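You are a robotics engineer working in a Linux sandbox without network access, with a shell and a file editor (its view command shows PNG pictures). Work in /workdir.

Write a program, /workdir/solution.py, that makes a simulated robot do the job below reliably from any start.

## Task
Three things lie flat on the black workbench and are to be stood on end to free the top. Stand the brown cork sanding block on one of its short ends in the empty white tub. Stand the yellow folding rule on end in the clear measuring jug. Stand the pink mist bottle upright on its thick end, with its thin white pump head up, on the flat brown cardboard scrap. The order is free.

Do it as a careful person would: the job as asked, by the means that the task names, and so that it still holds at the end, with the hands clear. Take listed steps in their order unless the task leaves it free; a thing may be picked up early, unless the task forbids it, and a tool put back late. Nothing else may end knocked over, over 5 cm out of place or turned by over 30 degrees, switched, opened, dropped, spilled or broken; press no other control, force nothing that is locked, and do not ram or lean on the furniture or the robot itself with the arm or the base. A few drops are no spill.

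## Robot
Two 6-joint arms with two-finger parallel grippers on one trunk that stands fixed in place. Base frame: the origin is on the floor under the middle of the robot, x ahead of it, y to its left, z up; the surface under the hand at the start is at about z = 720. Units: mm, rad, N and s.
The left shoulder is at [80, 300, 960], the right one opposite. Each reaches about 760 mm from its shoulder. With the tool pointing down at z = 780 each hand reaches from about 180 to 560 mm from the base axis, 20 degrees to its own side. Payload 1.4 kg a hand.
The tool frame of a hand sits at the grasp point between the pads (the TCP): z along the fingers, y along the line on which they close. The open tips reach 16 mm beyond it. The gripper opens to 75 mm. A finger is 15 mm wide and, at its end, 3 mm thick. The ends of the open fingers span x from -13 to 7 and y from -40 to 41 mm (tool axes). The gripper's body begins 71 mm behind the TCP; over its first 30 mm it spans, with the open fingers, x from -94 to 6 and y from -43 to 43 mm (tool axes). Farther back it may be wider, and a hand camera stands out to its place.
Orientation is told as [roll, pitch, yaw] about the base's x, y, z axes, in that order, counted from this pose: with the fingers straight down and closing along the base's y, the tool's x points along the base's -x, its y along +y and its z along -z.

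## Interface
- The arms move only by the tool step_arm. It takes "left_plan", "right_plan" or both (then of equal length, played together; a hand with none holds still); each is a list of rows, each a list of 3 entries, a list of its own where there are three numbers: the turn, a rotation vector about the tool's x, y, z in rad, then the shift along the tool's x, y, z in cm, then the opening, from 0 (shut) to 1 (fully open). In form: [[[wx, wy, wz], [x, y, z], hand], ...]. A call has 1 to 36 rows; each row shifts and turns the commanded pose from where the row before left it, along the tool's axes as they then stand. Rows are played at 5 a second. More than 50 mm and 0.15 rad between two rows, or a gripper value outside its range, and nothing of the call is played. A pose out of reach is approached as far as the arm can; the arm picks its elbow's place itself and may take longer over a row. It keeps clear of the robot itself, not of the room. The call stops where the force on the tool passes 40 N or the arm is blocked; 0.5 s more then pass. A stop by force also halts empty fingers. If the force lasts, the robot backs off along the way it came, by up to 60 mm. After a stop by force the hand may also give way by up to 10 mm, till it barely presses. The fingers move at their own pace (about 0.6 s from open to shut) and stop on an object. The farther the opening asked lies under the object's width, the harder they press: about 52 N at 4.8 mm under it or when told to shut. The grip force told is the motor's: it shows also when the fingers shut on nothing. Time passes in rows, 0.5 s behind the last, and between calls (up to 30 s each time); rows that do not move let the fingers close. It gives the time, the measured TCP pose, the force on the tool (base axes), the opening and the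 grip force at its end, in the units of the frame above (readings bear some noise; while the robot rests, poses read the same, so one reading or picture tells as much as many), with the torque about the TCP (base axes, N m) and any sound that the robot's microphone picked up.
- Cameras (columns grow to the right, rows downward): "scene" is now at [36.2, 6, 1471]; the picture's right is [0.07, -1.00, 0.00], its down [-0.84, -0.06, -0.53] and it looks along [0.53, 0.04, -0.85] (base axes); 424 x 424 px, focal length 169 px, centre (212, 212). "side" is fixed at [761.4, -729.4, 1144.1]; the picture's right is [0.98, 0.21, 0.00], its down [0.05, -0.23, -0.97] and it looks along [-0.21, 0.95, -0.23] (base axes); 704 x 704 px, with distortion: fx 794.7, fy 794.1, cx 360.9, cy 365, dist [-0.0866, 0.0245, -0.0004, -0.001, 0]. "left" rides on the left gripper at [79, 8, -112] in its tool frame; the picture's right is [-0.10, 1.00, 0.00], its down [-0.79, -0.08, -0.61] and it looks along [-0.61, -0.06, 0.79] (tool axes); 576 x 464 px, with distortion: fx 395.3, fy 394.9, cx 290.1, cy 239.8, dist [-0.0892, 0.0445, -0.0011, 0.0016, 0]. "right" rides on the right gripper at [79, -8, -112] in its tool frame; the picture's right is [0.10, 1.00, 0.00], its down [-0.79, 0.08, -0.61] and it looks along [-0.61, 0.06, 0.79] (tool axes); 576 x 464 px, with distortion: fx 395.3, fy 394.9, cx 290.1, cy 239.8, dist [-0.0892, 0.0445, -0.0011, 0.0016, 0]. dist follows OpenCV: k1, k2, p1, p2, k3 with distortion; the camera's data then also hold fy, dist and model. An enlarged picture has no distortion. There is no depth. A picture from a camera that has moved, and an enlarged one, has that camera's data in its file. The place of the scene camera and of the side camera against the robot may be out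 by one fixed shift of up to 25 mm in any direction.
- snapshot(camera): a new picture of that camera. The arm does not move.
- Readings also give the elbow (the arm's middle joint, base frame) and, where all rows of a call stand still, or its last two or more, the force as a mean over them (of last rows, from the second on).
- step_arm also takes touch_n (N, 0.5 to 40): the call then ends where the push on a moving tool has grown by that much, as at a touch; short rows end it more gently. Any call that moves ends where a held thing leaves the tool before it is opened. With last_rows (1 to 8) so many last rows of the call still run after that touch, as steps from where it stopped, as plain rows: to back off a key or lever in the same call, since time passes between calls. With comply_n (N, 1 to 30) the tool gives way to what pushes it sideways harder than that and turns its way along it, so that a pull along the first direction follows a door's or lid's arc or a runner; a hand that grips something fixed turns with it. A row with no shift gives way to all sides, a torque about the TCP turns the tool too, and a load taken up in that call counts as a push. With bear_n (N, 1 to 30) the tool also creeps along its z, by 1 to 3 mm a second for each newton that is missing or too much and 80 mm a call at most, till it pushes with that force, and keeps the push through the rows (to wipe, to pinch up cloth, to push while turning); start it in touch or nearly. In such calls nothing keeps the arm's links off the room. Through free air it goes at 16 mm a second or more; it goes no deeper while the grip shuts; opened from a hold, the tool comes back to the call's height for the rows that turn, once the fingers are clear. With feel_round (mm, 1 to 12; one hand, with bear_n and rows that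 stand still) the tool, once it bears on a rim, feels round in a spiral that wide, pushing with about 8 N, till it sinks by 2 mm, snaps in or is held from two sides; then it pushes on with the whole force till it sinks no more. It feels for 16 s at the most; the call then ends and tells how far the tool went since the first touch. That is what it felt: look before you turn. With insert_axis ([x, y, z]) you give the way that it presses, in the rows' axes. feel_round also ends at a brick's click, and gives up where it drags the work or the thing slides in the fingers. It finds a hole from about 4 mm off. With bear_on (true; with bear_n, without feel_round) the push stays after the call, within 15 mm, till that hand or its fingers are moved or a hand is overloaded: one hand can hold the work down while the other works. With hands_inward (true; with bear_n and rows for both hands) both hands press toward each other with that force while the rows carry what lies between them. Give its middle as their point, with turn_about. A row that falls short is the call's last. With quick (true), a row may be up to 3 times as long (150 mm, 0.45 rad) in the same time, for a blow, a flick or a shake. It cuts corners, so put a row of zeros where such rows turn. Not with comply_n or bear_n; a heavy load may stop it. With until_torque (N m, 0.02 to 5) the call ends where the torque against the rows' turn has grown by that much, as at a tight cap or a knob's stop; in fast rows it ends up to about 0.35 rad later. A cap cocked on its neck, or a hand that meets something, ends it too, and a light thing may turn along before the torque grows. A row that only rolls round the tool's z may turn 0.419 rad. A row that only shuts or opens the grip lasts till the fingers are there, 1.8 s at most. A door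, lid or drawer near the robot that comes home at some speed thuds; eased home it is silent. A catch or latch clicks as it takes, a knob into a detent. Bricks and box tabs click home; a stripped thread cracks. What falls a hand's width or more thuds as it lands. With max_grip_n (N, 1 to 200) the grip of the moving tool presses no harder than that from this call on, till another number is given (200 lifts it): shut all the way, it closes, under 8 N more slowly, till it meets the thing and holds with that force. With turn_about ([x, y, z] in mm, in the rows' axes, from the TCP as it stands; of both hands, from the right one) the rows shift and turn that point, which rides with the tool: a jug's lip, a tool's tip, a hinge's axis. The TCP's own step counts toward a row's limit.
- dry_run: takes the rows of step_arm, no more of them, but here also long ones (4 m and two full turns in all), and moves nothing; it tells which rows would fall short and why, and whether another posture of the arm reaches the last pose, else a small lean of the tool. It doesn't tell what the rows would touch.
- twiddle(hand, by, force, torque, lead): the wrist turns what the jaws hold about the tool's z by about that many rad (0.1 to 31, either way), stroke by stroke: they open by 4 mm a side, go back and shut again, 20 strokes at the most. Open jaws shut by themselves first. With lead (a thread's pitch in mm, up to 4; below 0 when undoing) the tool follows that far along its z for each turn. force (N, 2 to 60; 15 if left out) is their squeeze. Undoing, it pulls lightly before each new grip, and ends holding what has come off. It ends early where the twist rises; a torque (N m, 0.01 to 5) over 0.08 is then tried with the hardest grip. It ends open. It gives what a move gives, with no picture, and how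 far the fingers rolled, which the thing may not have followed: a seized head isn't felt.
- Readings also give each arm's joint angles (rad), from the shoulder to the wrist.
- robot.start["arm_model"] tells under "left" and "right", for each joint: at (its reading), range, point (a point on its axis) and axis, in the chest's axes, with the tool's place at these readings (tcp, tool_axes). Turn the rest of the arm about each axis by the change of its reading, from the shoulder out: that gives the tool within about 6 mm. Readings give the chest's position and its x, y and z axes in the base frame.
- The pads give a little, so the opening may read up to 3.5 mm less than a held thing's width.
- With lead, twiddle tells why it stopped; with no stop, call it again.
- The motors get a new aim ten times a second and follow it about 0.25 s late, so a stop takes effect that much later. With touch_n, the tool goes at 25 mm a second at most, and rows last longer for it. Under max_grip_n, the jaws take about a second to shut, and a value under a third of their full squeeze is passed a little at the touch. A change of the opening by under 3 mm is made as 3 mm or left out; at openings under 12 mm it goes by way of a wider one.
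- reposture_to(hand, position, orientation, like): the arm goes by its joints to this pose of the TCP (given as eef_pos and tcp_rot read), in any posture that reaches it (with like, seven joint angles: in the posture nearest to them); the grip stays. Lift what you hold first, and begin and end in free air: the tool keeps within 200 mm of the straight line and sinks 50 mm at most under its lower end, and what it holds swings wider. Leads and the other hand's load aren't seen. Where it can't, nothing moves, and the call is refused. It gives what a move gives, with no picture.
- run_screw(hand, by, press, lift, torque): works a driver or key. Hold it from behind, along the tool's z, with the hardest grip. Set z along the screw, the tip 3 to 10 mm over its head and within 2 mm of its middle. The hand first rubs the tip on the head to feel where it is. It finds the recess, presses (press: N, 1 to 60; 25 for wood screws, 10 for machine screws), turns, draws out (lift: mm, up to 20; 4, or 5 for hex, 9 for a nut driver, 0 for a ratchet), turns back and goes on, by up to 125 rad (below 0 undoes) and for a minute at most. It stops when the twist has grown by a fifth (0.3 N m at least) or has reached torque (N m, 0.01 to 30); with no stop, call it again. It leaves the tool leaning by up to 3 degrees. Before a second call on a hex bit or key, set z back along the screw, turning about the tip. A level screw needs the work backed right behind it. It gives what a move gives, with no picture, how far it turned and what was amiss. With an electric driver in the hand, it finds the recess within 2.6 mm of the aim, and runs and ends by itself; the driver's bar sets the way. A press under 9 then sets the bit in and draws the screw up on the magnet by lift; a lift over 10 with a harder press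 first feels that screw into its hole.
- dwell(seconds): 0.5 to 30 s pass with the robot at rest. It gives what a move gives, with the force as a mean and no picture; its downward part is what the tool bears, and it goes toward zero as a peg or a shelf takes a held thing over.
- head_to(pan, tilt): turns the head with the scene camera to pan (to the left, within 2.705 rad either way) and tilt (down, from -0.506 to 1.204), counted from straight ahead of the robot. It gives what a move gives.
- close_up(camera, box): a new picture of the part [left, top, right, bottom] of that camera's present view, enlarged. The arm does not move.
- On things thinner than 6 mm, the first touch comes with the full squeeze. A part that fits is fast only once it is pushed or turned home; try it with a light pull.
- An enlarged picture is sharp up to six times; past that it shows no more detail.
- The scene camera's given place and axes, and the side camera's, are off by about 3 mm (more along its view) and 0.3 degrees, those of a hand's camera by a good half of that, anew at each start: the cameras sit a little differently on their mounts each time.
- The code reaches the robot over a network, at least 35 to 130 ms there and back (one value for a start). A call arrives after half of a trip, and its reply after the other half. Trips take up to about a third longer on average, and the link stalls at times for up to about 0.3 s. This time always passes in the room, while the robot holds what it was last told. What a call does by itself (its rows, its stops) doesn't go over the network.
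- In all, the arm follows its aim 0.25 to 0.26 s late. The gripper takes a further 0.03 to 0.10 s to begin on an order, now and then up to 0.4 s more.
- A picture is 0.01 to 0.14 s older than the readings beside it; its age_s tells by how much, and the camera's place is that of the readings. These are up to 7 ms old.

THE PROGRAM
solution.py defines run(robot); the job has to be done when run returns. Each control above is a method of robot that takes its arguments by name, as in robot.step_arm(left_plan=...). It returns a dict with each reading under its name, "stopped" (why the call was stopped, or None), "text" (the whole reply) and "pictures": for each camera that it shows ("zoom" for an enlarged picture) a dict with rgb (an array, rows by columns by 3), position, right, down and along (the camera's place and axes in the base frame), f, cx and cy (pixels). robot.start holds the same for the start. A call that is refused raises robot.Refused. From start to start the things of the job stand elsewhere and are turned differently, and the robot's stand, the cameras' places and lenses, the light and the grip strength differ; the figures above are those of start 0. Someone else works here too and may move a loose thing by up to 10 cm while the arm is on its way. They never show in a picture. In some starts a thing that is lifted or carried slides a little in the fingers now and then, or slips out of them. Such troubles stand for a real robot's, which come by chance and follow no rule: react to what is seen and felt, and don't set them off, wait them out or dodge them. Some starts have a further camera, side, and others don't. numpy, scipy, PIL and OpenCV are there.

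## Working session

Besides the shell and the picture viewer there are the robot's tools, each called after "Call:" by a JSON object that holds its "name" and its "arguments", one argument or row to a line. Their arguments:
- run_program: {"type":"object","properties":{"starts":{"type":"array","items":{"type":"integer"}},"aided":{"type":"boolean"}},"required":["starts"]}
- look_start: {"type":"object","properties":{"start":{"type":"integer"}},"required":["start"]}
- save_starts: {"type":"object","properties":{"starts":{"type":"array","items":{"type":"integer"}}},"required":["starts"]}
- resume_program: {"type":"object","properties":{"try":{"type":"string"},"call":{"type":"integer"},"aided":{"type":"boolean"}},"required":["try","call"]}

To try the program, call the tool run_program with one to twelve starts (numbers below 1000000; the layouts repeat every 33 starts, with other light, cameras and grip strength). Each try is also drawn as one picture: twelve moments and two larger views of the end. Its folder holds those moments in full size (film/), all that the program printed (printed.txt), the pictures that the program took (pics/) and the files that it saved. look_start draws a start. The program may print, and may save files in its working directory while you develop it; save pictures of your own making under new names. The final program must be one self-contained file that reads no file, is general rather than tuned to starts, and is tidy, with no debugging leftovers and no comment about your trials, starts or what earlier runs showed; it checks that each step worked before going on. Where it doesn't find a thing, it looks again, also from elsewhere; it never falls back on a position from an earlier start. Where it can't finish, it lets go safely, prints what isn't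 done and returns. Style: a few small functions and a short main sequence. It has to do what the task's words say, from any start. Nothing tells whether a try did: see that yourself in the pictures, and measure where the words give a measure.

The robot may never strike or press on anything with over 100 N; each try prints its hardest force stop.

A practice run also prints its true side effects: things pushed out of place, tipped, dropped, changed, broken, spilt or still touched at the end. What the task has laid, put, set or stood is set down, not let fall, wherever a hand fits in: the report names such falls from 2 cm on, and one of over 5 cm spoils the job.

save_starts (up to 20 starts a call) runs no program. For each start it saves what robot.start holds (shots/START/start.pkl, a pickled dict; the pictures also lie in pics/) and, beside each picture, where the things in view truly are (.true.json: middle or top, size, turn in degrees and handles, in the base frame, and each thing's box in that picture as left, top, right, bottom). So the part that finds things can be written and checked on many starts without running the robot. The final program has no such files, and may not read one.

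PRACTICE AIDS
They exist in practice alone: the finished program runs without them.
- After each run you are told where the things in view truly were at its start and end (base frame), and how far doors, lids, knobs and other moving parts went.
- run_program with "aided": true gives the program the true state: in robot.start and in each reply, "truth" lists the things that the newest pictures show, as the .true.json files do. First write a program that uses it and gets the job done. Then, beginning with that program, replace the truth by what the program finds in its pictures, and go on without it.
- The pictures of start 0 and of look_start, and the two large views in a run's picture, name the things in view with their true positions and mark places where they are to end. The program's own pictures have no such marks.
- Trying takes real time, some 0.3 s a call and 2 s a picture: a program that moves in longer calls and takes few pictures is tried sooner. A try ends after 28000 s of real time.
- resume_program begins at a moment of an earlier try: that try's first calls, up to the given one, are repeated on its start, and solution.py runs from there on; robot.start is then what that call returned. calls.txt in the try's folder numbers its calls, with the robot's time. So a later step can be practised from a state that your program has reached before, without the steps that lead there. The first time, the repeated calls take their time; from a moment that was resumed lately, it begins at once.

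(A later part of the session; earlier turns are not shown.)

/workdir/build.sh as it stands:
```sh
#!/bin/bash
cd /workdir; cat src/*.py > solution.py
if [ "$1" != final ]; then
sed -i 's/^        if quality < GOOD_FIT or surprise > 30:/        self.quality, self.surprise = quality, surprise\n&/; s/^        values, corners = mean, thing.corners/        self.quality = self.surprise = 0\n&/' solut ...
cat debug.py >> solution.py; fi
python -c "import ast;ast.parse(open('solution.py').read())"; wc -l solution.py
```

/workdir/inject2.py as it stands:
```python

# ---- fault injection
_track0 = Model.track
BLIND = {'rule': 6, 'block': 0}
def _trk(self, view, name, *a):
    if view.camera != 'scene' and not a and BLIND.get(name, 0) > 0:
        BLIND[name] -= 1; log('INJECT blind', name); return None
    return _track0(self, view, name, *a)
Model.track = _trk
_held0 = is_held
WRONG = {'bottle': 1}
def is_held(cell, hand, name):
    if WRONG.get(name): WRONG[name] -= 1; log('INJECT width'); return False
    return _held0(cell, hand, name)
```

```bash
cd /workdir && cat src/d_room.py src/e_cell.py
```

```text
# ---------------------------------------------------------------- free space

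MAP_X, MAP_Y, MAP_STEP = (150, 950), (-700, 800), 5
LOW_CLUTTER = BENCH + 55
STAND_EDGE, STAND_TOP = 165.0, 900.0
NEAR_ZONE = 330.0  # nearer than this, what looks tall is the floor in front of the bench


def map_clutter(model, views):
    """Maps of the distance to low and to tall clutter: all that is bright or coloured and no known thing."""
    x, y, z = np.meshgrid(np.arange(*MAP_X, MAP_STEP), np.arange(*MAP_Y, MAP_STEP), BENCH + np.arange(15, 216, 10),
                          indexing='ij')
    filled = np.full(x.shape, np.nan)
    for view in views:
        stuff = ((view.rgb.max(-1) > 115) | (np.ptp(view.rgb, axis=-1) > 28)).astype(np.float32)
        hidden = model.hidden(view) > 0
        stuff = cv2.morphologyEx(np.where(hidden, 0, stuff), cv2.MORPH_OPEN, np.ones((4, 4)))
        stuff = cv2.morphologyEx(stuff, cv2.MORPH_CLOSE, np.ones((5, 5)))
        stuff[hidden] = np.nan
        filled = np.fmax(filled, sample(stuff, view.project(model.camera(view), np.stack([x, y, z], -1))))
    low = filled[..., 0] > 0.5
    columns = low & ~(filled < 0.5).any(-1) & ((filled > 0.5).sum(-1) >= 18) & (x[..., 0] > NEAR_ZONE)
    count, patches = cv2.connectedComponents(low.astype(np.uint8))
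    tall = (np.bincount(patches[columns], minlength=count) >= 4)[patches]
    return [distance_transform_edt(~cells) * MAP_STEP for cells in (low, tall)]


def clearance(model, balls, skip=()):
    """The least gap between each group of balls and the robot's stand, the clutter and the things."""
    points = balls[..., :3]
    cell = (points[..., :2] - [MAP_X[0], MAP_Y[0]]) / MAP_STEP
    row, column = np.moveaxis(np.clip(cell.round().astype(int), 0, np.array(model.clutter[0].shape) - 1), -1, 0)
    gap = np.minimum(np.hypot(model.clutter[0][row, column], np.maximum(points[..., Z] - LOW_CLUTTER, 0)),
                     model.clutter[1][row, column])
    gap = np.minimum(gap, np.hypot(np.maximum(points[..., X] - STAND_EDGE, 0), np.maximum(points[..., Z] - STAND_TOP, 0)))
    for name in set(model.things) - set(skip):
        thing, pose = model.things[name], model.pose(name)
        near = np.abs(points - pose[:3, 3]).max(-1) < thing.size.max() / 2 + 90
        gap[near] = np.minimum(gap[near], thing.distance((points[near] - pose[:3, 3]) @ pose[:3, :3]))
    return (gap - balls[..., 3]).min(-1)


def height_above_bench(balls):
    return (balls[..., Z] - balls[..., 3]).min(-1) - BENCH


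# ---------------------------------------------------------------- planning

COMFORT = rad([10, 10, 37, 12, 25, 12])  # the distance from the joints' limits that counts as ample
AVERSION = np.array([1, 1, 3.5, 1, 1, 1])  # the cost at a limit: a straight elbow makes the arm hard to steer
PAD = 12.0  # from the TCP to the spot near the tips by which grasps are laid out
BACK_OFF = 45.0
RAISE = rad([0, 8, 0, 0, 0, 0])
DETOUR = 1.2  # the cost of laying a thing down on the way
INSETS = {'block': (20, 16, 12), 'rule': (36, 28, 20), 'bottle': (36, 27, 18)}  # of a grasp from the top end
# To save reach, a thing may come to its goal this much nearer to the robot, leaning by these degrees, or this high.
LEEWAY = {'block': ([0, 6], [0, 8], [0, 5, 10]), 'rule': ([0, 8, 16, 24], [0, 8, 16], [0]), 'bottle': ([5, 11], [0], [0])}
Plan = namedtuple('Plan', 'cost hand hold direct')


def strain(margin, least, ample):
    """Nothing for an ample margin, 1 for the least one, and infinite below that."""
    return np.where(margin < least, np.inf, np.clip((ample - margin) / (ample - least), 0, None) ** 2)


def opening_for(thing):
    return min(FULL_OPENING, thing.size[Y] + 30)


def arm_cost(model, hand, name, joints):
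    """The cost of each run of postures at a thing, by nearness to the joints' limits and to obstacles."""
    cost = strain(np.minimum(joints - LOWEST, HIGHEST - joints), 0, COMFORT).max(-2) @ AVERSION
    able = np.isfinite(cost)
    parts = model.arm(hand).parts(joints[able], opening_for(model.things[name]))
    fingers, body = np.concatenate(parts[:2], -2), np.concatenate(parts[2:], -2)
    finger_gap = np.minimum(clearance(model, fingers, [name]), 3 * height_above_bench(fingers))
    body_gap = np.minimum(clearance(model, body, [name]), height_above_bench(body))
    cost[able] += strain(finger_gap.min(-1), 0, 12) + strain(body_gap.min(-1), 4, 30)
    return cost


def grasps(thing, direct):
    """Tool poses in a thing's axes and their costs.  Direct grasps are near the top end; the others may lean."""
    length, width, height = thing.size
    if direct:
        flip, pitch, inset = product([0] if thing.name == 'bottle' else [0, np.pi], rad(np.arange(-10, 51, 5)),
                                     INSETS[thing.name])
        along, roll = inset - length / 2, 0 * flip
        cost = 0.75 * (inset / max(inset) - 1) ** 2 + 0.2 * ((pitch - rad(15)) / rad(30)) ** 2
    else:
        flip, pitch, along, roll = product([0, np.pi], rad(np.arange(-50, 51, 5)),
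                                           np.linspace(-1, 1, 5) * (length / 2 - 22), rad(np.arange(-25, 26, 5)))
        cost = 0.3 * (along / 100) ** 2 + 0.3 * (pitch / rad(45)) ** 2 + (roll / rad(24)) ** 2
    aim = turn(X, roll) @ turn(Y, -pitch) @ turn(X, np.pi) @ shift(z=-PAD)
    opening = opening_for(thing)
    drop = -BENCH - height_above_bench(carried(aim, np.vstack(finger_balls(opening))))
    level = np.maximum(drop + 5 - height / 2, height / 2 - 24)
    bite = height / 2 - level + drop - np.abs(np.sin(roll)) * (opening + width) / 2  # of the upper finger
    holds = turn(Z, flip) @ shift(along, 0, level) @ aim
    camera = carried(holds, HAND_CAMERA)
    return holds, cost + strain(bite, 5, 16) + strain((thing.distance(camera[..., :3]) - camera[..., 3]).min(-1), 5, 20)


def pick_cost(model, hand, name, tools):
    joints = model.arm(hand).solve(np.stack([tools, shift(z=25) @ tools, tools @ shift(z=-BACK_OFF)], -3))
    repeats = sum(np.exp(-(((tools - tool) / [0.5, 0.5, 0.5, 35]) ** 2).sum((-2, -1))) for tool in model.vain_grasps)
    return arm_cost(model, hand, name, np.concatenate([joints, joints[..., -1:, :] + RAISE], -2)) + 0.5 * repeats


def withdrawn(tool):
    return shift(z=22) @ tool @ shift(z=-BACK_OFF)


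def ways_to_stand(model, hand, name, holds):
    """For each hold, runs of tool poses from above the goal down to it, and their costs."""
    thing, goal, arm = model.things[name], JOBS[name], model.arm(hand)
    centre, share = model.pose(goal)[:2, 3], np.linspace(1, 0, 5)
    swing, nearer, lean, drop = (values[:, None] for values in product(rad(np.arange(-50, 51, 10)), *LEEWAY[name]))
    rise = drop + share * (model.things[goal].size[Z] + 18 - drop)
    lean = rad(lean) * np.maximum(share, name == 'block')  # the block rocks upright when it is let go
    feet = (shift(*centre, FLOOR) @ turn(Z, np.arctan2(*(centre - arm.shoulder[:2])[::-1])) @ shift(-nearer, 0, rise)
            @ turn(Z, swing) @ turn(Y, -lean))
    upright = shift(z=thing.size[X] / 2) @ turn(Y, np.sign(holds[:, X, X]) * np.pi / 2)
    upright = turn(Z, -np.arctan2((upright @ holds)[:, Y, Z], (upright @ holds)[:, X, Z])) @ upright
    poses = feet @ upright[:, None, None]
    tools = poses @ holds[:, None, None]
    cost = arm_cost(model, hand, name, arm.solve(np.concatenate([tools, withdrawn(tools[:, :, -1:])], 2)))
    able = np.isfinite(cost)
    cost[able] += strain(clearance(model, carried(poses[able], thing.balls()), [name, 'cardboard']).min(-1), 3, 16)
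    return tools, cost + (0.1 * (swing / rad(40)) ** 2 + 0.01 * nearer + 0.04 * drop)[:, 0] + lean @ [0.7, 0, 0, 0, 3]


def handy_spots(model, name, direct_grasps):
    """Free places to lay a thing, each with the cost of standing it up from there."""
    thing = model.things[name]
    x, y, yaw = product(np.arange(300, 561, 40), np.arange(-200, 441, 40), rad(np.arange(0, 360, 15)))
    spots = shift(x, y, BENCH + thing.size[Z] / 2) @ turn(Z, yaw)
    balls = carried(spots, thing.balls())
    crowding = strain(np.minimum(clearance(model, balls, [name]), balls[..., X].min(-1) - 230), 12, 40)
    spots, crowding = spots[np.isfinite(crowding)], crowding[np.isfinite(crowding)]
    onward = np.full(len(spots), 20.0)
    for cost, hand, hold, _ in sorted(direct_grasps, key=lambda plan: plan.cost)[:24:2]:
        onward = np.minimum(onward, cost + pick_cost(model, hand, name, spots @ hold))
    return spots, crowding + onward


def ways_to_lay(model, hand, name, holds, spots):
    """For each hold, runs of tool poses from above a free place down to it, and their costs."""
    places, cost = spots
    best = np.argsort(cost + 1e-4 * np.linalg.norm(places[:, :3, 3] - model.pose(name)[:3, 3], axis=1))[:250]
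    tools = places[best] @ holds[:, None]
    tips = height_above_bench(carried(tools, np.vstack(finger_balls(opening_for(model.things[name])))))
    tools = shift(z=np.maximum(4 - tips, 0)) @ tools
    return shift(z=np.array([30.0, 15.0, 0.0])) @ tools[:, :, None], cost[best] + pick_cost(model, hand, name, tools)


def direct_grasps(model, name):
    """Plans for all the grasps from which the thing can be stood at its goal, costed without the pick."""
    holds, cost = grasps(model.things[name], True)
    return [Plan(total, hand, hold, True) for hand in SIDE
            for total, hold in zip(cost + ways_to_stand(model, hand, name, holds)[1].min(1), holds) if total < np.inf]


def plan_pick(model, name):
    """The best way to pick a thing up: to stand it at once, or else to lay it somewhere handier."""
    pose, direct = model.pose(name), direct_grasps(model, name)
    if not direct:
        raise Setback(f'there is no room to reach the {JOBS[name]}')
    plans = [plan._replace(cost=plan.cost + pick_cost(model, plan.hand, name, pose @ plan.hold[None])[0])
             for plan in direct]
    if min(plan.cost for plan in plans) > min(plan.cost for plan in direct) + DETOUR:
        spots = handy_spots(model, name, direct)
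        holds, awkward = grasps(model.things[name], False)
        for hand in SIDE:
            cost = awkward + pick_cost(model, hand, name, pose @ holds)
            best = np.argsort(cost)[:20]
            total = DETOUR + cost[best] + ways_to_lay(model, hand, name, holds[best], spots)[1].min(1, initial=np.inf)
            plans.append(Plan(total.min(), hand, holds[best[total.argmin()]], False))
    plan = min(plans, key=lambda plan: plan.cost)
    if plan.cost == np.inf:
        raise Setback(f'no hand can get at the {name}')
    return plan


def held_by(model, hand):
    return [name for name, thing in model.things.items() if thing.holder == hand]


def route(model, hand, end, opening):
    """Joint values that lead to the end clear of everything, by way of another posture if need be."""
    start, arm = model.joints[hand], model.arm(hand)
    held = held_by(model, hand)

    def gaps(joints):
        loads = [carried(arm.tool(joints) @ np.linalg.inv(model.hold(name)), model.things[name].balls()) for name in held]
        balls = np.concatenate(arm.parts(joints, opening) + loads, -2)
        return np.minimum(clearance(model, balls, held), height_above_bench(balls))

    random = np.random.default_rng(0)
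    vias = start + (end - start) * random.uniform(0, 1, (400, 1))
    vias += (random.normal(size=(400, 6)) * rad([12, 12, 15, 20, 10, 15]) + 2 * RAISE) * random.uniform(0, 1.6, (400, 1))
    vias = np.vstack([(start + end) / 2, np.clip(vias, LOWEST + COMFORT / 2, HIGHEST - COMFORT / 2)])
    paths = np.concatenate([np.linspace(start, vias, 14, axis=1), np.linspace(vias, end, 14, axis=1)], 1)
    gap = gaps(paths)
    from_ends = [np.abs(paths - joints).max(-1) for joints in (start, end)]
    wanted = np.minimum(np.minimum(gap[0, 0] + 120 * from_ends[0], gap[0, -1] + 120 * from_ends[1]), 50)
    cost = (np.maximum(wanted - gap, 0).max(1) / 10) ** 2 + np.linalg.norm(np.diff(paths, axis=1), axis=-1).sum(1)
    best = cost.argmin()
    if gap[best].min() < min(4, gap[0, 0] - 2, gap[0, -1] - 2):
        raise Setback(f'the {hand} arm has no free way')
    return [vias[best], end] if best else [end]


# ---------------------------------------------------------------- the robot

READY = rad([0, 95, 95, 70, 0, 0])
PARKED = rad([50, 102, 103, 70, 0, 0])
LOOKOUTS = rad([[-30, 85, 85, 80, 0, 0], [-25, 74, 85, 70, 10, 50]])
STRIPS = ((-330, 200), (130, 620))  # the spans in y of the two pictures that cover the bench
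WORK_AREA = (230, 900, -420, 620)


def mirrored(hand, joints):
    """A posture of the left arm, for either arm."""
    return joints * [SIDE[hand], 1, 1, 1, SIDE[hand], SIDE[hand]]


def joint_readings(reply, hand):
    tool = shift(*reply[hand + '_eef_pos'])
    tool[:3, :3] = Rotation.from_euler('xyz', reply[hand + '_tcp_rot']).as_matrix() * [-1, 1, -1]
    return Arm(hand).solve(tool)


def tool_steps(hand, path):
    tools = Arm(hand).tool(np.array(path))
    return np.array([difference(a, b) for a, b in zip(tools, tools[1:])])


def paced(hand, path, stride):
    """Joint values for each row along a path, with a soft start and end."""
    path = np.vstack([path[0], *(np.linspace(a, b, 9)[1:] for a, b in zip(path, path[1:]))])
    shifts, turns = np.linalg.norm(tool_steps(hand, path).reshape(-1, 2, 3), axis=2).T
    way = np.r_[0, np.cumsum(np.maximum(shifts, 330 * turns))]
    count = int(way[-1] / stride) + (4 if way[-1] > 20 else 2)
    speed = np.minimum(np.minimum(np.arange(count), np.arange(count)[::-1]) + 1, 3.5)
    return np.stack([np.interp(np.cumsum(speed) / speed.sum() * way[-1], way, column) for column in path.T], -1)


class Cell:
    """The robot, and the model kept in step with it."""

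    def __init__(self, robot):
        self.robot, self.overview, self.gains = robot, robot.start['pictures']['scene'], {}
        self.model = Model({hand: joint_readings(robot.start, hand) for hand in SIDE})
        self.widths = {hand: robot.start[hand + '_width'] for hand in SIDE}
        self.openings = dict.fromkeys(SIDE, FULL_OPENING)  # as last commanded
        self.targets = dict(self.model.joints)  # where the joints were last meant to go
        self.aims = dict(self.model.joints)  # what they were told: the targets plus lags and sags
        self.lags = dict.fromkeys(SIDE, 0.0)  # how far friction keeps the joints behind
        self.sags = dict.fromkeys(SIDE, 0.0)  # how far the load does
        self.picked_at = {}  # the tool's pose at its last grip
        self.regrips = dict.fromkeys(JOBS, 0)  # how often a doubtful hold was given up
        for hand in SIDE:
            tool = Arm(hand).tool(self.model.joints[hand])
            self.model.mounts[hand] = np.linalg.solve(tool, camera_pose(robot.start['pictures'][hand]))

    def note(self, reply):
        for hand in SIDE:
            joints = joint_readings(reply, hand)
            travel = np.linalg.norm(joints - self.model.joints[hand])
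            self.model.belief.forget(hand + ' play', JOINT_PLAY, keep=np.exp(-travel / 2))
            self.model.joints[hand], self.widths[hand] = joints, reply[hand + '_width']

    def play(self, hand, steps):
        rows = [[step[3:].tolist(), (step[:3] / 10).tolist(), self.openings[hand] / FULL_OPENING] for step in steps]
        for first in range(0, len(rows), 36):
            try:
                reply = self.robot.step_arm(**{hand + '_plan': rows[first:first + 36]})
                self.note(reply)
            except self.robot.Refused as refusal:
                reply = {'stopped': f'refused: {refusal}'}
            if reply['stopped']:
                self.targets[hand] = self.aims[hand] = self.model.joints[hand]
                self.lags[hand] = self.sags[hand] = 0.0
                raise Setback(f'the {hand} arm did not get through ({reply["stopped"]})')

    def grip(self, hand, opening):
        if opening != self.openings[hand]:
            self.openings[hand], self.sags[hand] = opening, 0.0
            self.play(hand, np.zeros((2, 6)))

    def follow(self, hand, path, stride=34, learn=0.5):
        """Move through these joint values, and put that share of the miss at the end down to the load."""
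        start = self.targets[hand]
        targets, aims = paced(hand, [start, *path], stride), [self.aims[hand]]
        for target, change in zip(targets, np.diff(targets, axis=0, prepend=[start])):
            self.lags[hand] = np.clip(self.lags[hand] + FRICTION * change / rad(0.13), -FRICTION, FRICTION)
            aims.append(target + self.lags[hand] + self.sags[hand])
        self.play(hand, tool_steps(hand, aims))
        self.targets[hand], self.aims[hand] = targets[-1], aims[-1]
        self.sags[hand] = self.sags[hand] + learn * (targets[-1] - self.model.joints[hand])

    def ease_off(self, hand):
        self.targets[hand] = self.model.joints[hand]
        self.follow(hand, [self.targets[hand]], learn=0)

    def glide(self, hand, *tools, stride=14):
        """Move through these tool poses; gives what is missing to the last one, in the tool's axes."""
        self.follow(hand, self.model.arm(hand).solve(np.array(tools)), stride)
        return difference(self.model.tool(hand), tools[-1])

    def travel(self, hand, end):
        for joints in route(self.model, hand, end, self.widths[hand]):
            self.follow(hand, [joints], 34 if self.openings[hand] else 28)

    def park(self, hand):
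        if np.abs(self.model.joints[hand] - mirrored(hand, PARKED)).max() > 0.1:
            self.travel(hand, mirrored(hand, PARKED))

    def view(self, camera, points=None):
        """A new picture from a hand, or an enlarged one of these points from the head."""
        if camera == 'scene':
            overview = View(camera, self.overview, 1, {}, {})
            pixels = overview.project(self.model.camera(overview), np.array(points, float))
            half = np.clip(np.ptp(pixels, axis=0).max() / 2, 36, min(overview.shape) / 2)
            middle = np.clip((pixels.min(0) + pixels.max(0)) / 2, half, np.array(overview.shape[::-1]) - half)
            box = [int(round(value)) for value in (*(middle - half), *(middle + half))]
            picture = self.robot.close_up(camera=camera, box=box)['pictures']['zoom']
        else:
            picture = self.robot.snapshot(camera=camera)['pictures'][camera]
        if camera not in self.gains:
            self.gains[camera] = colour_gains(camera, picture['rgb'])
        return View(camera, picture, self.gains[camera], dict(self.model.joints), dict(self.widths))

    def view_of(self, name):
        return self.view('scene', apply(self.model.pose(name), 1.5 * self.model.things[name].corners))

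    def bench_views(self):
        return [self.view('scene', [(x, y, z) for x, z in ((240, BENCH), (880, BENCH + 160)) for y in strip])
                for strip in STRIPS]
```

```bash
cd /workdir && cat src/f_steps.py; cat debug.py
```

```text
# ---------------------------------------------------------------- looking

def track_all(model, views):
    """Follow up the things that rest on the bench; tells for each 'seen', 'moved' or None."""
    news = {}
    for name in [name for name, thing in model.things.items() if not (thing.holder or model.stands(name))]:
        centre = model.pose(name)[None, :3, 3]
        off_centre = [np.abs(view.project(model.camera(view), centre) - view.shape[0] / 2).max() for view in views]
        for index in np.argsort(off_centre):
            news[name] = news.get(name) or model.track(views[index], name)
    return news


def lying_guesses(model, views, name):
    """Where on the bench the thing may lie: on either long side, flat or propped up."""
    for view in views:
        for thing in Thing(name).sides():
            wrong = [thing.hull(pose) for other, pose in model.mistakes
                     if view.camera == 'scene' and (other.name, other.rolled) == (name, thing.rolled)]
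            hidden = model.hidden(view) + view.cover(model.camera(view), wrong, 5)
            score, *place = search(view, model.camera(view), hidden, thing, WORK_AREA)
            if score > 0.7:
                yield score - 1 - 0.15 * thing.rolled, thing.laid(*place), view
            if score > 0.55 and name in JOBS:
                yield score - 1.2 - 0.15 * thing.rolled, thing.laid(*place, TUMBLED), view


def standing_guesses(model, view, name):
    """The ways to stand or lean at the goal that best cover the thing's colour in a picture."""
    thing, goal, random = Thing(name), JOBS[name], np.random.default_rng(0)
    x, y, roll, pitch, yaw = random.uniform(-1, 1, (5, 20000))
    reach, lean = {'block': (25, 0.4), 'rule': (40, 0.5), 'bottle': (70, 0)}[name]
    poses = (shift(*model.pose(goal)[:2, 3], FLOOR) @ shift(reach * x, reach * y) @ turn(X, lean * roll)
             @ turn(Y, lean * pitch) @ turn(Z, yaw * np.pi / 2 + np.pi) @ turn(Y, np.pi / 2) @ shift(-thing.size[X] / 2))
    points = 0.9 * thing.corners[thing.corners[:, X] < (0 if name == 'block' else np.inf)]
    cover = np.nan_to_num(sample(view.likeness(name), view.project(model.camera(view), apply(poses, points)))).mean(1)
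    return [(0, thing.stood(poses[best]), view) for best in np.argsort(-cover)[:6] if cover[best] > 0.5]


def find(cell, views, name):
    """Search the bench and the thing's goal for a thing that is not where it was."""
    model, goal = cell.model, JOBS.get(name)
    model.things.pop(name, None)
    guesses = list(lying_guesses(model, views, name))
    if goal in model.things:
        view = cell.view('scene', model.pose(goal)[:3, 3] + np.stack(product([-110, 110], [-110, 110], [-20, 130]), -1))
        guesses += standing_guesses(model, view, name)
    return model.choose(guesses)


def survey(cell):
    """With the arms out of the way, see where all the things are and map the clutter."""
    model = cell.model
    for hand in SIDE:
        attempt(cell.park, hand)
    views = cell.bench_views()
    news = track_all(model, views)
    for name in NAMES:
        if not (news.get(name) or model.stands(name) and model.fit(cell.view_of(name), name)):
            find(cell, views, name)
    model.clutter = map_clutter(model, views)


def centre_camera(cell, hand):
    """Learn from the shut fingers where the hand's camera sits across the tool."""
    mount = cell.model.mounts[hand]
    cell.grip(hand, 0)
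    cell.model.mounts[hand] = shift(y=-find_slit(cell.view(hand), mount)) @ mount
    cell.grip(hand, FULL_OPENING)


def look_around(cell, hand):
    """Look over the bench with a hand: that shows the arm's joint offsets, and things that the head misses."""
    model, doubt = cell.model, 45
    for posture in LOOKOUTS:
        cell.travel(hand, mirrored(hand, posture))
        view, news = cell.view(hand), track_all(model, cell.bench_views())
        for name in sorted(filter(news.get, news), key=lambda name: np.linalg.norm(model.pose(name) - view.pose)):
            if model.track(view, name, doubt) == 'seen':
                doubt = 20
        for name in NAMES:
            if name not in model.things:
                find(cell, [view], name)
    cell.park(hand)


def is_held(cell, hand, name):
    return cell.openings[hand] == 0 and -6 < cell.widths[hand] - cell.model.things[name].size[Y] < 14


def look_at_load(cell, hand, name):
    """Make sure that the thing is still held, and follow how it has slid or swung in the fingers."""
    if not is_held(cell, hand, name):
        raise Setback(f'the {name} is not in the fingers')
    model, thing, hold = cell.model, cell.model.things[name], cell.model.hold(name)
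    views, loose = (cell.view(hand), cell.view_of(name)), np.maximum(thing.spread, SLIDING)
    guesses = [(0.03, thing.placed(None, np.linalg.inv(hold), thing.spread, hand), *views)]
    for swing, slide in zip(*product(rad(np.arange(-30, 31, 15)), [0, 9])):
        slid = shift(z=PAD + slide) @ turn(Y, swing) @ shift(z=-PAD) @ np.linalg.inv(hold)
        guesses.append((-abs(swing) / 10, thing.placed(None, slid, loose, hand), *views))
    quality = model.choose(guesses)
    model.things[name].spread = thing.spread
    swung = abs(difference(hold, model.hold(name))[3 + Y])
    if (quality < SURE_FIT or swung > rad(15)) and cell.regrips[name] < 3:
        cell.regrips[name] += 1
        raise Setback(f'the {name} has shifted in the fingers')


def is_done(model, name):
    """Whether the thing stands on its end, with its foot in or on its goal."""
    if not (model.stands(name) and JOBS[name] in model.things) or model.things[name].holder:
        return False
    pose, goal = model.pose(name), JOBS[name]
    foot = apply(np.linalg.inv(model.pose(goal)), model.things[name].foot(pose)[None])[0, :2]
    if goal in VESSELS:
        return np.linalg.norm(foot) < VESSELS[goal][0] and (name == 'rule' or abs(pose[Z, X]) > np.cos(rad(14)))
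    return (np.abs(foot) < model.things[goal].size[:2] / 2 - 8).all() and -pose[Z, X] > np.cos(rad(18))


# ---------------------------------------------------------------- handling

def approach(cell, name):
    """Bring a hand above the thing, starting over whenever something has been moved meanwhile."""
    model = cell.model
    for _ in range(4):
        plan = plan_pick(model, name)
        for hand in set(SIDE) - {plan.hand}:
            cell.park(hand)
        cell.grip(plan.hand, opening_for(model.things[name]))
        cell.travel(plan.hand, model.arm(plan.hand).solve(model.pose(name) @ plan.hold @ shift(z=-BACK_OFF)) + RAISE)
        view = cell.view(plan.hand)
        news = [*track_all(model, cell.bench_views()).values(), model.track(view, name)]
        if 'moved' not in news and pick_cost(model, plan.hand, name, model.pose(name) @ plan.hold[None])[0] < np.inf:
            return plan
    raise Setback(f'the hand found no place above the {name}')


def straddle(cell, name, plan):
    """Lower the open fingers on either side of the thing, lining them up before they pass its top."""
    model, hand = cell.model, plan.hand

    def go(back):
        return cell.glide(hand, model.pose(name) @ plan.hold @ shift(z=-back))

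    go(BACK_OFF)
    news = model.track(cell.view(hand), name)
    if not news:
        model.refute(name)
    if news != 'seen':
        raise Setback(f'the {name} is not under the hand')
    for back in (38, 35, 32, 30):
        if abs(go(back)[Y]) < 1.2:
            break
    for back in (22, 12, 0):
        if go(back)[Z] > 6:
            raise Setback(f'the fingers do not get down beside the {name}')
    view = cell.view(hand)
    if not model.fit(view, name) and model.track(view, name) == 'moved':
        raise Setback(f'the {name} has been moved')


def pick(cell, name, plan):
    model, hand = cell.model, plan.hand
    model.vain_grasps.append(model.pose(name) @ plan.hold)
    straddle(cell, name, plan)
    cell.grip(hand, 0)
    if not is_held(cell, hand, name):
        cell.grip(hand, opening_for(model.things[name]))
        model.refute(name)
        raise Setback(f'the fingers have not closed on the {name}')
    model.vain_grasps.pop()
    cell.picked_at[hand] = model.tool(hand)
    model.take_up(name, hand, cell.widths[hand], IN_HAND if plan.direct else ASKEW)
    lifted = model.arm(hand).solve(shift(z=25) @ model.tool(hand))
    cell.follow(hand, [lifted, lifted + RAISE / 2], 14)
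    look_at_load(cell, hand, name)


def carry(cell, hand, name, ways):
    """Bring the held thing above its place; gives the tool poses that lead down from there."""
    model = cell.model
    for moves in range(5):
        (tools,), (cost,) = ways(model.hold(name)[None])
        away = np.abs(model.arm(hand).solve(tools[:, 0]) - model.joints[hand]).max(1)
        best = (cost + (3 * np.minimum(away, 0.2) if moves else 0)).argmin()
        if cost[best] == np.inf:
            break
        if moves and np.linalg.norm(difference(model.tool(hand), tools[best, 0]) * [1, 1, 1, 200, 200, 200]) < 18:
            return tools[best]
        cell.travel(hand, model.arm(hand).solve(tools[best, 0]))
        look_at_load(cell, hand, name)
        track_all(model, cell.bench_views())
    raise Setback(f'there is no way to set the {name} down')


def descend(cell, hand, way, most_lag=16):
    """Go down a way, and beyond it, in steps until the soft arm is held up."""
    model, end, heights = cell.model, way[-1, Z, 3], [np.inf, np.inf]
    way = np.array([*way, shift(z=-28) @ way[-1]])
    levels, joints = way[::-1, Z, 3] - end, model.arm(hand).solve(way[::-1])
    for level in [*np.linspace(levels[-1], 12, int(levels[-1] / 16) + 1), *range(8, -28, -4)]:
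        target = [np.interp(level, levels, column) for column in joints.T]
        cell.follow(hand, [target], 14, learn=0.5 * (12 < level < levels[-1]))
        heights.append(model.tool(hand)[Z, 3] - end)
        if heights[-1] - level > (5 if heights[-3] - heights[-1] < 3.5 else most_lag):
            break
    cell.ease_off(hand)


def set_down(cell, hand, name, ways, most_height=18):
    """Carry the thing to its place and lower it till it rests there; go up again if the place has changed."""
    model = cell.model
    for _ in range(3):
        way = carry(cell, hand, name, ways)
        descend(cell, hand, way)
        if model.height(name) < most_height and track_all(model, cell.bench_views()).get(JOBS[name]) != 'moved':
            return
        cell.glide(hand, *(tool for tool in way[:0:-1] if tool[Z, 3] > model.tool(hand)[Z, 3]), way[0])
    raise Setback(f'the {name} does not come to rest')


def back_away(cell, hand):
    back = cell.model.arm(hand).solve(cell.model.tool(hand) @ shift(z=np.array([-20, -BACK_OFF])))
    cell.follow(hand, [*back, back[-1] + RAISE], 18)


def let_lie(cell, hand, name):
    thing, pose = cell.model.things[name], cell.model.pose(name)
    cell.model.put(thing.laid(*pose[:2, 3], heading(pose)))
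    cell.grip(hand, opening_for(thing))
    back_away(cell, hand)


def stand(cell, hand, name):
    model = cell.model
    set_down(cell, hand, name, lambda holds: ways_to_stand(model, hand, name, holds), 28 if JOBS[name] in VESSELS else 18)
    model.put(model.things[name].stood(model.pose(name)))
    cell.grip(hand, opening_for(model.things[name]))
    cell.glide(hand, withdrawn(model.tool(hand)), stride=10)


def lay(cell, hand, name):
    spots = handy_spots(cell.model, name, direct_grasps(cell.model, name))
    set_down(cell, hand, name, lambda holds: ways_to_lay(cell.model, hand, name, holds, spots))
    let_lie(cell, hand, name)


def put_back(cell, hand, name):
    """Return the held thing to where it was picked up or, if that way is barred, lower it where it is."""
    model, end = cell.model, cell.picked_at[hand]
    if not attempt(cell.travel, hand, model.arm(hand).solve(shift(z=50) @ end)):
        end = shift(z=-model.height(name)) @ model.tool(hand)
    descend(cell, hand, np.array([shift(z=1) @ model.tool(hand), end]), most_lag=36)
    let_lie(cell, hand, name)


def free_hand(cell, hand):
    """After a setback: put back what the hand still holds, or draw it away from whatever it is at."""
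    model = cell.model
    for name in held_by(model, hand):
        if is_held(cell, hand, name):
            return put_back(cell, hand, name)
        del model.things[name]
    if model.tool(hand)[Z, 3] < BENCH + 130:
        cell.grip(hand, max(cell.openings[hand], 30))
        back_away(cell, hand)
    cell.grip(hand, FULL_OPENING)


# ---------------------------------------------------------------- the job

def take_stock(cell, thorough=False):
    """Survey the bench, and look for whatever is missing from elsewhere."""
    survey(cell)
    for hand in SIDE:
        if thorough or len(cell.model.things) < len(NAMES):
            attempt(look_around, cell, hand)


def get_ready(cell):
    """Calibrate the hands, take them out of the head's view and find the things."""
    for hand in SIDE:
        attempt(centre_camera, cell, hand)
        attempt(cell.follow, hand, [READY, mirrored(hand, PARKED)])
    take_stock(cell, thorough=True)


def advance(cell, name):
    """Pick the thing up and either stand it at its goal or lay it somewhere handier."""
    for needed in (name, JOBS[name]):
        if needed not in cell.model.things:
            raise Setback(f'the {needed} is nowhere to be seen')
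    plan = approach(cell, name)
    pick(cell, name, plan)
    (stand if plan.direct else lay)(cell, plan.hand, name)


def recover(cell):
    for hand in SIDE:
        if not any(attempt(free_hand, cell, hand) for _ in range(6)) and held_by(cell.model, hand):
            raise Setback(f'the {hand} hand cannot put its load down')


def work_on(cell, name):
    """Handle a thing until it is seen to stand at its goal, or it is time to leave it for the next round."""
    cell.model.mistakes.clear()
    for _ in range(5):
        if is_done(cell.model, name):
            return
        if not attempt(advance, cell, name):
            recover(cell)
        take_stock(cell)


def run(robot):
    cell = Cell(robot)
    get_ready(cell)
    for name in ROUNDS * list(JOBS):
        if not attempt(work_on, cell, name):
            break
    for name, goal in JOBS.items():
        if not is_done(cell.model, name):
            print(f'Not done: the {name} does not stand at the {goal}.')


# ======== development only
import functools, pickle, time, traceback, sys
np.set_printoptions(suppress=True, linewidth=200, precision=1)
TN = {'block':'sanding block','tub':'small tub','rule':'folding rule','jug':'measuring jug','bottle':'mist bottle','cardboard':'cardboard scrap'}
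D = {'truth': {}, 'n': 0, 'pics': 0, 'views': [], 'moves': []}
LOG = open('log.txt', 'w')
def log(*a): print('[%d p%d]' % (D['n'], D['pics']), *a, file=LOG, flush=True)
def wrap(owner, fname, after=None, before=None):
    f = owner[fname] if isinstance(owner, dict) else getattr(owner, fname)
    @functools.wraps(f)
    def g(*a, **k):
        if before: before(*a, **k)
        r = f(*a, **k)
        if after: after(r, *a, **k)
        return r
    if isinstance(owner, dict): owner[fname] = g
    else: setattr(owner, fname, g)
def terr(m, n):
    t = D['truth'].get(TN[n])
    if not t or n not in m.things: return ''
    P = m.pose(n); c = P[:3, 3] + {'jug': 15, 'bottle': -2}.get(n, 0) * P[:3, 0]
    return 'err %s tilt %s/%.0f' % (c - t['centre'], t.get('tilt'), np.degrees(np.arcsin(min(1, abs(P[2, 0])))))
def _note(reply, *a, **k):
    D['n'] += 1; self = D['cell']
    if 'left_force' in reply: D['reply'] = reply
    if reply.get('pictures'): D['pics'] += 1
    for t in reply.get('truth') or []:
        old = D['truth'].get(t['name'])
        if old and np.abs(np.array(old['centre']) - t['centre']).max() > 4 and not any(TN[n] == t['name'] and th.holder for n, th in self.model.things.items()) and t['name'] not in ('pump head', 'mist button', 'lid', 'wood chip'):
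            log('TRUTH', t['name'], old['centre'], '->', t['centre'], t.get('yaw'), t.get('tilt'))
        D['truth'][t['name']] = t
    txt = reply.get('text', '')
    for line in txt.split('\n'):
        if 'sound' in line or 'heard' in line: log('SOUND', line)
wrap(Cell, '__init__', lambda r, self, robot: D.update(cell=self))
class Spy:
    def __init__(self, robot): self.robot = robot
    def __getattr__(self, name):
        f = getattr(self.robot, name)
        if name in ('start', 'Refused'): return f
        def g(**k):
            r = f(**k); _note(r)
            if name == 'step_arm':
                c = D['cell']; m = c.model
                held = {n: (copy.deepcopy(t.rest), m.belief[n].copy()) for n, t in m.things.items() if t.holder}
                D['moves'].append((k, {a: b for a, b in r.items() if a not in ('pictures', 'truth')}, {h: m.arm(h).offset.copy() for h in SIDE}, held, {t['name']: t for t in r.get('truth') or [] if t['name'] in TN.values()}))
                if r['stopped']: log('STOPPED', r['stopped'])
            return r
        return g
def _view(v, self, *a, **k):
    D['views'].append((D['n'], v.camera, v.picture, dict(v.joints), dict(v.openings), copy.deepcopy(self.model.things), copy.deepcopy(self.model.belief), dict(self.gains), dict(D['truth']), dict(self.model.home), dict(self.model.mounts)))
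wrap(Cell, 'view', _view)
def _fit(r, self, view, name, *a, **k):
    if self.things[name].holder or self.stands(name) or (not r and self.quality) or self is not D['cell'].model and D['pics'] > 6: log('fit' if self is D['cell'].model else '  try', view.camera, name, 'ok' if r else 'NO', 'q%.2f s%.0f' % (self.quality, self.surprise), terr(self, name), self.belief[name] * [1, 1, 1, 57, 57, 57] if self.things[name].holder else 'rolled' * self.things[name].rolled)
wrap(Model, 'fit', _fit)
def _track(r, self, view, name, *a, **k):
    if r == 'moved' or (view.camera != 'scene' and not a): log('track', view.camera, name, r, 'q%.2f s%.0f' % (self.quality, self.surprise), terr(self, name))
wrap(Model, 'track', _track)
def _plan(p, m, n):
    H = p.hold; log('PLAN', n, p.hand, 'direct' if p.direct else 'fetch', 'a%d b%d u%d c%.2f' % (round(np.degrees(np.arcsin(H[0, 2] * np.sign(H[0, 0])))), round(np.degrees(np.arcsin(H[2, 1]))), H[0, 3], p.cost), m.pose(n)[:2, 3])
wrap(globals(), 'plan_pick', _plan)
wrap(Cell, 'glide', lambda r, self, hand, *a, **k: log('glide', hand, 'miss', r[:3], 'F', D['reply'][hand + '_force']))
def _follow(r, self, hand, path, *a, **k):
    if sys._getframe(2).f_code.co_name == 'descend': D.setdefault('steps', []).append((self.model.tool(hand) - self.model.arm(hand).tool(np.array(path[-1])))[:3, 3])
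wrap(Cell, 'follow', _follow)
def _descend(r, cell, hand, way, **k):
    S = np.array(D.pop('steps')); n = held_by(cell.model, hand)[0]; r = height_above_bench(carried(cell.model.pose(n), cell.model.things[n].balls())) - 4 * cell.model.stands(n)
    log('descend %.1f' % r, 'lag z', S[:, 2], 'xy', np.hypot(S[:, 0], S[:, 1]).round().astype(int), 'F', D['reply'][hand + '_force'], terr(cell.model, n))
wrap(globals(), 'descend', _descend)
wrap(globals(), 'find', lambda r, c, v, n: log('find', n, r, terr(c.model, n)) if (not r or D['pics'] > 6) else None)
wrap(globals(), 'find_slit', lambda r, *a: log('slit %.1f' % r))
wrap(globals(), 'look_around', lambda r, c, h: log('calib', h, np.degrees(c.model.belief[h]), np.degrees(np.sqrt(np.diag(c.model.belief.prior([h])[2]))), terr(c.model, 'block')))
wrap(Model, 'take_up', lambda r, self, n, h, w, s: log('grip', n, 'width', w))
wrap(globals(), 'carry', lambda w, c, h, n, ways: log('carry end', w[-1][:3, 3], 'q', np.degrees(c.model.arm(h).solve(w[-1])).round(), 'fix', w[0][:3, 3] - c.model.tool(h)[:3, 3]))
wrap(Setback, '__init__', lambda r, self, msg: log('SETBACK', msg))
Model.quality = Model.surprise = 0
_run = run
def run(robot):
    try: _run(Spy(robot))
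    except Exception: traceback.print_exc(file=sys.stdout)
    log('END', {n: (t['centre'], t.get('tilt')) for n, t in D['truth'].items() if n in TN.values()})
    pickle.dump(({a: b for a, b in robot.start.items() if a != 'pictures'}, D['moves']), open('moves.pkl', 'wb'))
    pickle.dump([v[:5] + ({n: t.__dict__ for n, t in v[5].items()}, v[6].__dict__) + v[7:] for v in D['views']], open('views.pkl', 'wb'))
```

```bash
cd /workdir && sed -i 's/overview = View(camera, self.overview, 1, {}, {})/overview = View(camera, self.overview, np.ones(3), {}, {})/' src/e_cell.py && grep -n "self.overview, " src/e_cell.py && ./build.sh && cat inject2.py >> solution.py && ls runs | tail -5 && sed -n 55,90p src/c_belief.py >/dev/null; sed -n 72,112p src/b_things.py >/dev/null; grep -n "def likeness" -A 40 src/*.py | head -60
```

```text
40:        self.robot, self.overview, self.gains = robot, robot.start['pictures']['scene'], {}
110:            overview = View(camera, self.overview, np.ones(3), {}, {})
1382 solution.py
022_start1009
022_start1010
024_start1003
024_start146
024_start150
src/b_things.py:163:    def likeness(self, name):
src/b_things.py-164-        """How well each pixel's colour suits the thing, from 0 to 1."""
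src/b_things.py-165-        false_green = self.glare[..., 0] * self.features[0] / 2  # of warm things whose red is overexposed
src/b_things.py-166-        suits = [np.clip(np.minimum(feature - low, high + excess - feature) / soft + 1, 0, 1)
src/b_things.py-167-                 for feature, (low, high, _), excess, soft
src/b_things.py-168-                 in zip(self.features, COLOURS[name], (0, false_green, 0), (0.1, 0.04, 0.36))]
src/b_things.py-169-        return np.maximum(suits[0] * suits[1], self.glare[..., 1] / 2) * suits[2]
src/b_things.py-170-
src/b_things.py-171-
src/b_things.py-172-def outline_samples(corners, pixels, spacing):
src/b_things.py-173-    """Points spread along the silhouette of a convex thing, and the outward directions in the picture."""
src/b_things.py-174-    hull = cv2.convexHull(pixels.astype(np.float32), returnPoints=False)[:, 0]
src/b_things.py-175-    following = np.roll(hull, -1)
src/b_things.py-176-    sides = pixels[following] - pixels[hull]
src/b_things.py-177-    lengths = np.linalg.norm(sides, axis=1)
src/b_things.py-178-    ends = np.cumsum(lengths)
src/b_things.py-179-    along = np.linspace(0, ends[-1], int(np.clip(ends[-1] / spacing, 20, 600)), endpoint=False) + 1e-3
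src/b_things.py-180-    side = np.searchsorted(ends, along)
src/b_things.py-181-    left = ((ends[side] - along) / lengths[side])[:, None]
src/b_things.py-182-    normals = sides[side, ::-1] * [1, -1] / lengths[side, None]
src/b_things.py-183-    normals *= np.sign(((pixels[hull[side]] - pixels.mean(0)) * normals).sum(1, keepdims=True))
src/b_things.py-184-    return corners[hull[side]] * left + corners[following[side]] * (1 - left), normals
src/b_things.py-185-
src/b_things.py-186-
src/b_things.py-187-def find_edges(view, tint, pixels, normals, reach):
src/b_things.py-188-    """How far along each normal the thing ends in the picture; NaN where it shows no edge."""
src/b_things.py-189-    steps = np.arange(-reach - 4, reach + 4.1, 0.5)
src/b_things.py-190-    lines = (pixels[:, None, None] + steps[:, None, None] * normals[:, None, None]
src/b_things.py-191-             + np.array([-2, 0, 2])[:, None] * (normals[:, ::-1] * [1, -1])[:, None, None])
src/b_things.py-192-    profile = sample(tint, lines).mean(-1)
src/b_things.py-193-    drop = np.nan_to_num(profile[:, :-8] - profile[:, 8:])
src/b_things.py-194-    rough = steps[4:-4][drop.argmax(1)]
src/b_things.py-195-    colour = np.stack([sample(view.rgb[..., c], lines).mean(-1) for c in range(3)], -1)
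src/b_things.py-196-    change = np.nan_to_num(((colour[:, :-4] - colour[:, 4:]) ** 2).sum(-1))
src/b_things.py-197-    weight = change ** 2 * (np.abs(steps[2:-2] - rough[:, None] + 0.5) <= 2.5)
src/b_things.py-198-    return np.where(drop.max(1) > 0.05, weight @ steps[2:-2] / (weight.sum(1) + 1e-9), np.nan)
src/b_things.py-199-
src/b_things.py-200-
src/b_things.py-201-def search(view, camera, hidden, thing, area, yaws=None, unseen=0.3):
src/b_things.py-202-    """The (score, x, y, yaw) at which a thing lying within the area best explains the picture.
src/b_things.py-203-
```

Call:
{"name": "run_program", "arguments": {
  "starts": [1003,146,150],
  "aided": true
}}

```text
start 1003: the program ran to its end; ended at 654 s after 406 calls; force stops 0; side effects: none; picture: runs/025_start1003/film.png
truly, at the start (base frame, mm): sanding block middle [607.0, 35.0, 735.0], turned 27.0 degrees; small tub middle [769.0, -64.0, 770.0], turned 124.0 degrees; folding rule middle [655.0, 375.0, 737.0], turned -110.0 degrees; measuring jug middle [793.0, 154.0, 792.0], turned 167.0 degrees; mist bottle middle [450.0, -4.0, 737.0], turned 0.0 degrees; cardboard scrap middle [487.0, 159.0, 722.0], turned -176.0 degrees; lid middle [545.0, -390.0, 768.0], turned -90.0 degrees; waxing sponge middle [550.0, -290.0, 735.0]; body butter jar middle [545.0, -390.0, 745.0], turned -90.0 degrees; lid middle [545.0, -500.0, 864.0], turned -90.0 degrees; tin of wax middle [555.0, -180.0, 740.0], turned -90.0 degrees; hair spray can middle [545.0, -500.0, 797.0], turned -90.0 degrees; mist button middle [450.0, -86.0, 737.0], slid to -0.0 (shut 0.0, open 5.0); comb middle [635.0, -290.0, 722.0], turned -85.0 degrees; pump head middle [450.0, -18.0, 737.0], turned 0.0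 degrees; spray cleaner trigger middle [725.0, -200.0, 900.0], turned to -0.0 degrees (shut 0.0, open 20.0)
truly, at the end (base frame, mm): sanding block middle [770.0, -65.0, 779.0], turned 87.0 degrees; small tub middle [768.0, -65.0, 770.0], turned 123.0 degrees; folding rule middle [790.0, 158.0, 841.0], turned 165.0 degrees; measuring jug middle [793.0, 154.0, 792.0], turned 167.0 degrees; mist bottle middle [490.0, 157.0, 778.0], turned 129.0 degrees; cardboard scrap middle [487.0, 159.0, 722.0], turned -176.0 degrees; lid middle [545.0, -500.0, 864.0], turned -90.0 degrees; hair spray can middle [545.0, -500.0, 797.0], turned -90.0 degrees; lid middle [545.0, -390.0, 768.0], turned -90.0 degrees; body butter jar middle [545.0, -390.0, 745.0], turned -90.0 degrees; lid middle [635.0, -515.0, 794.0], turned -90.0 degrees; waxing sponge middle [550.0, -290.0, 735.0]
truly, parts that move: mist button slides from 0 (shut) to 5 (open) mm: -0 at the start, -0 to -0 on the way, -0 at the end; spray cleaner trigger turns from 0 (shut) to 20 (open) degrees: -0 at the start, -0 to -0 on the way, -0 at the end; plywood drawer slides from 0 (shut) to 190 (open) mm: 0 at the start, 0 to 0 on the way, 0 at the end
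advance: the rule is not under the hand
advance: the rule is not under the hand
advance: the rule is nowhere to be seen
advance: the rule is nowhere to be seen
advance: the rule is nowhere to be seen
advance: the fingers have not closed on the bottle
advance: the rule is not under the hand
advance: the left arm did not get through (stopped in row 4 (left hand): the held thing left the tool; the commanded pose is now the measured one)

start 146: the program ran to its end; ended at 906 s after 566 calls; force stops 0; side effects: none; picture: runs/025_start146/film.png
truly, at the start (base frame, mm): sanding block middle [500.0, 16.0, 735.0], turned 92.0 degrees; small tub middle [651.0, -41.0, 770.0], turned -90.0 degrees; folding rule middle [568.0, 414.0, 737.0], turned -140.0 degrees; measuring jug middle [735.0, 123.0, 792.0], turned 174.0 degrees; mist bottle middle [400.0, -4.0, 737.0], turned 0.0 degrees; cardboard scrap middle [432.0, 175.0, 722.0], turned 106.0 degrees; lid middle [495.0, -390.0, 768.0], turned -90.0 degrees; waxing sponge middle [500.0, -290.0, 735.0]; body butter jar middle [495.0, -390.0, 745.0], turned -90.0 degrees; tin of wax middle [505.0, -180.0, 740.0], turned -90.0 degrees; lid middle [495.0, -500.0, 864.0], turned -90.0 degrees; hair spray can middle [495.0, -500.0, 797.0], turned -90.0 degrees; comb middle [585.0, -290.0, 722.0], turned -85.0 degrees; mist button middle [400.0, -86.0, 737.0], slid to -0.0 (shut 0.0, open 5.0); pump head middle [400.0, -18.0, 737.0], turned 0.0 degrees; spray cleaner trigger middle [675.0, -200.0, 900.0], turned to -0.0 degrees (shut 0.0, open 20.0)
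truly, at the end (base frame, mm): sanding block middle [656.0, -43.0, 779.0], turned -86.0 degrees; small tub middle [651.0, -41.0, 770.0], turned -90.0 degrees; folding rule middle [756.0, 122.0, 841.0], turned -25.0 degrees; measuring jug middle [735.0, 123.0, 792.0], turned 174.0 degrees; mist bottle middle [433.0, 173.0, 778.0], turned 143.0 degrees; cardboard scrap middle [433.0, 176.0, 722.0], turned 106.0 degrees; lid middle [495.0, -500.0, 864.0], turned -90.0 degrees; hair spray can middle [495.0, -500.0, 797.0], turned -90.0 degrees; lid middle [495.0, -390.0, 768.0], turned -90.0 degrees; body butter jar middle [495.0, -390.0, 745.0], turned -90.0 degrees; mist button middle [433.0, 173.0, 860.0], slid to -0.0 (shut 0.0, open 5.0); lid middle [585.0, -515.0, 794.0], turned -90.0 degrees; pump head middle [433.0, 173.0, 792.0], turned 143.0 degrees; waxing sponge middle [500.0, -290.0, 735.0]; oil dropper bottle middle [585.0, -515.0, 760.0], turned -90.0 degrees
truly, parts that move: mist button slides from 0 (shut) to 5 (open) mm: -0 at the start, -0 to -0 on the way, -0 at the end; spray cleaner trigger turns from 0 (shut) to 20 (open) degrees: -0 at the start, -0 to -0 on the way, -0 at the end; plywood drawer slides from 0 (shut) to 190 (open) mm: 0 at the start, 0 to 0 on the way, 0 at the end
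advance: the rule is not under the hand
advance: the rule is not under the hand
advance: the rule is nowhere to be seen
advance: the rule is nowhere to be seen
advance: the rule is nowhere to be seen
advance: the fingers have not closed on the bottle
advance: the rule is not under the hand
advance: the rule is not under the hand
advance: the rule is nowhere to be seen
advance: the rule is nowhere to be seen
advance: the rule is nowhere to be seen
advance: the rule is nowhere to be seen

start 150: the program ran to its end; ended at 372 s after 252 calls; force stops 0; side effects: none; picture: runs/025_start150/film.png
truly, at the start (base frame, mm): sanding block middle [569.0, -152.0, 735.0], turned -167.0 degrees; small tub middle [742.0, -147.0, 770.0], turned 46.0 degrees; folding rule middle [677.0, 326.0, 737.0], turned 112.0 degrees; measuring jug middle [669.0, 47.0, 792.0], turned -170.0 degrees; mist bottle middle [400.0, -104.0, 737.0], turned 0.0 degrees; cardboard scrap middle [431.0, 82.0, 722.0], turned -52.0 degrees; tin of wax middle [505.0, -280.0, 740.0], turned -90.0 degrees; mist button middle [400.0, -186.0, 737.0], slid to -0.0 (shut 0.0, open 5.0); waxing sponge middle [500.0, -390.0, 735.0]; pump head middle [400.0, -118.0, 737.0], turned 0.0 degrees; lid middle [495.0, -490.0, 768.0], turned -90.0 degrees; body butter jar middle [495.0, -490.0, 745.0], turned -90.0 degrees; comb middle [585.0, -390.0, 722.0], turned -85.0 degrees; spray cleaner trigger middle [675.0, -300.0, 900.0], turned to -0.0 degrees (shut 0.0, open 20.0); spray cleaner middle [680.0, -330.0, 832.0], turned -80.0 degrees; hair spray can middle [495.0, -600.0, 797.0], turned -90.0 degrees
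truly, at the end (base frame, mm): sanding block middle [740.0, -148.0, 779.0], turned 16.0 degrees; small tub middle [742.0, -147.0, 770.0], turned 46.0 degrees; folding rule middle [677.0, 326.0, 737.0], turned 112.0 degrees; measuring jug middle [669.0, 47.0, 792.0], turned -170.0 degrees; mist bottle middle [430.0, 81.0, 778.0], turned 127.0 degrees; cardboard scrap middle [431.0, 82.0, 722.0], turned -52.0 degrees; lid middle [495.0, -600.0, 864.0], turned -90.0 degrees; lid middle [495.0, -490.0, 768.0], turned -90.0 degrees; hair spray can middle [495.0, -600.0, 797.0], turned -90.0 degrees; body butter jar middle [495.0, -490.0, 745.0], turned -90.0 degrees; waxing sponge middle [500.0, -390.0, 735.0]; small scrubbing brush middle [495.0, 693.0, 737.0], turned 2.0 degrees; tin of wax middle [505.0, -280.0, 740.0], turned -90.0 degrees; lid middle [585.0, -615.0, 794.0], turned -90.0 degrees; oil dropper bottle middle [585.0, -615.0, 760.0], turned -90.0 degrees; comb middle [585.0, -390.0, 722.0], turned -85.0 degrees
truly, parts that move: mist button slides from 0 (shut) to 5 (open) mm: -0 at the start, -0 to -0 on the way, -0 at the end; spray cleaner trigger turns from 0 (shut) to 20 (open) degrees: -0 at the start, -0 to -0 on the way, -0 at the end; plywood drawer slides from 0 (shut) to 190 (open) mm: 0 at the start, 0 to 0 on the way, 0 at the end
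advance: the rule is not under the hand
advance: no hand can get at the rule
advance: no hand can get at the rule
advance: no hand can get at the rule
advance: no hand can get at the rule
advance: the fingers have not closed on the bottle
advance: no hand can get at the rule
advance: no hand can get at the rule
advance: no hand can get at the rule
advance: no hand can get at the rule
advance: no hand can get at the rule
advance: no hand can get at the rule
advance: no hand can get at the rule
advance: no hand can get at the rule
advance: no hand can get at the rule
advance: no hand can get at the rule
Not done: the rule does not stand at the jug.
```

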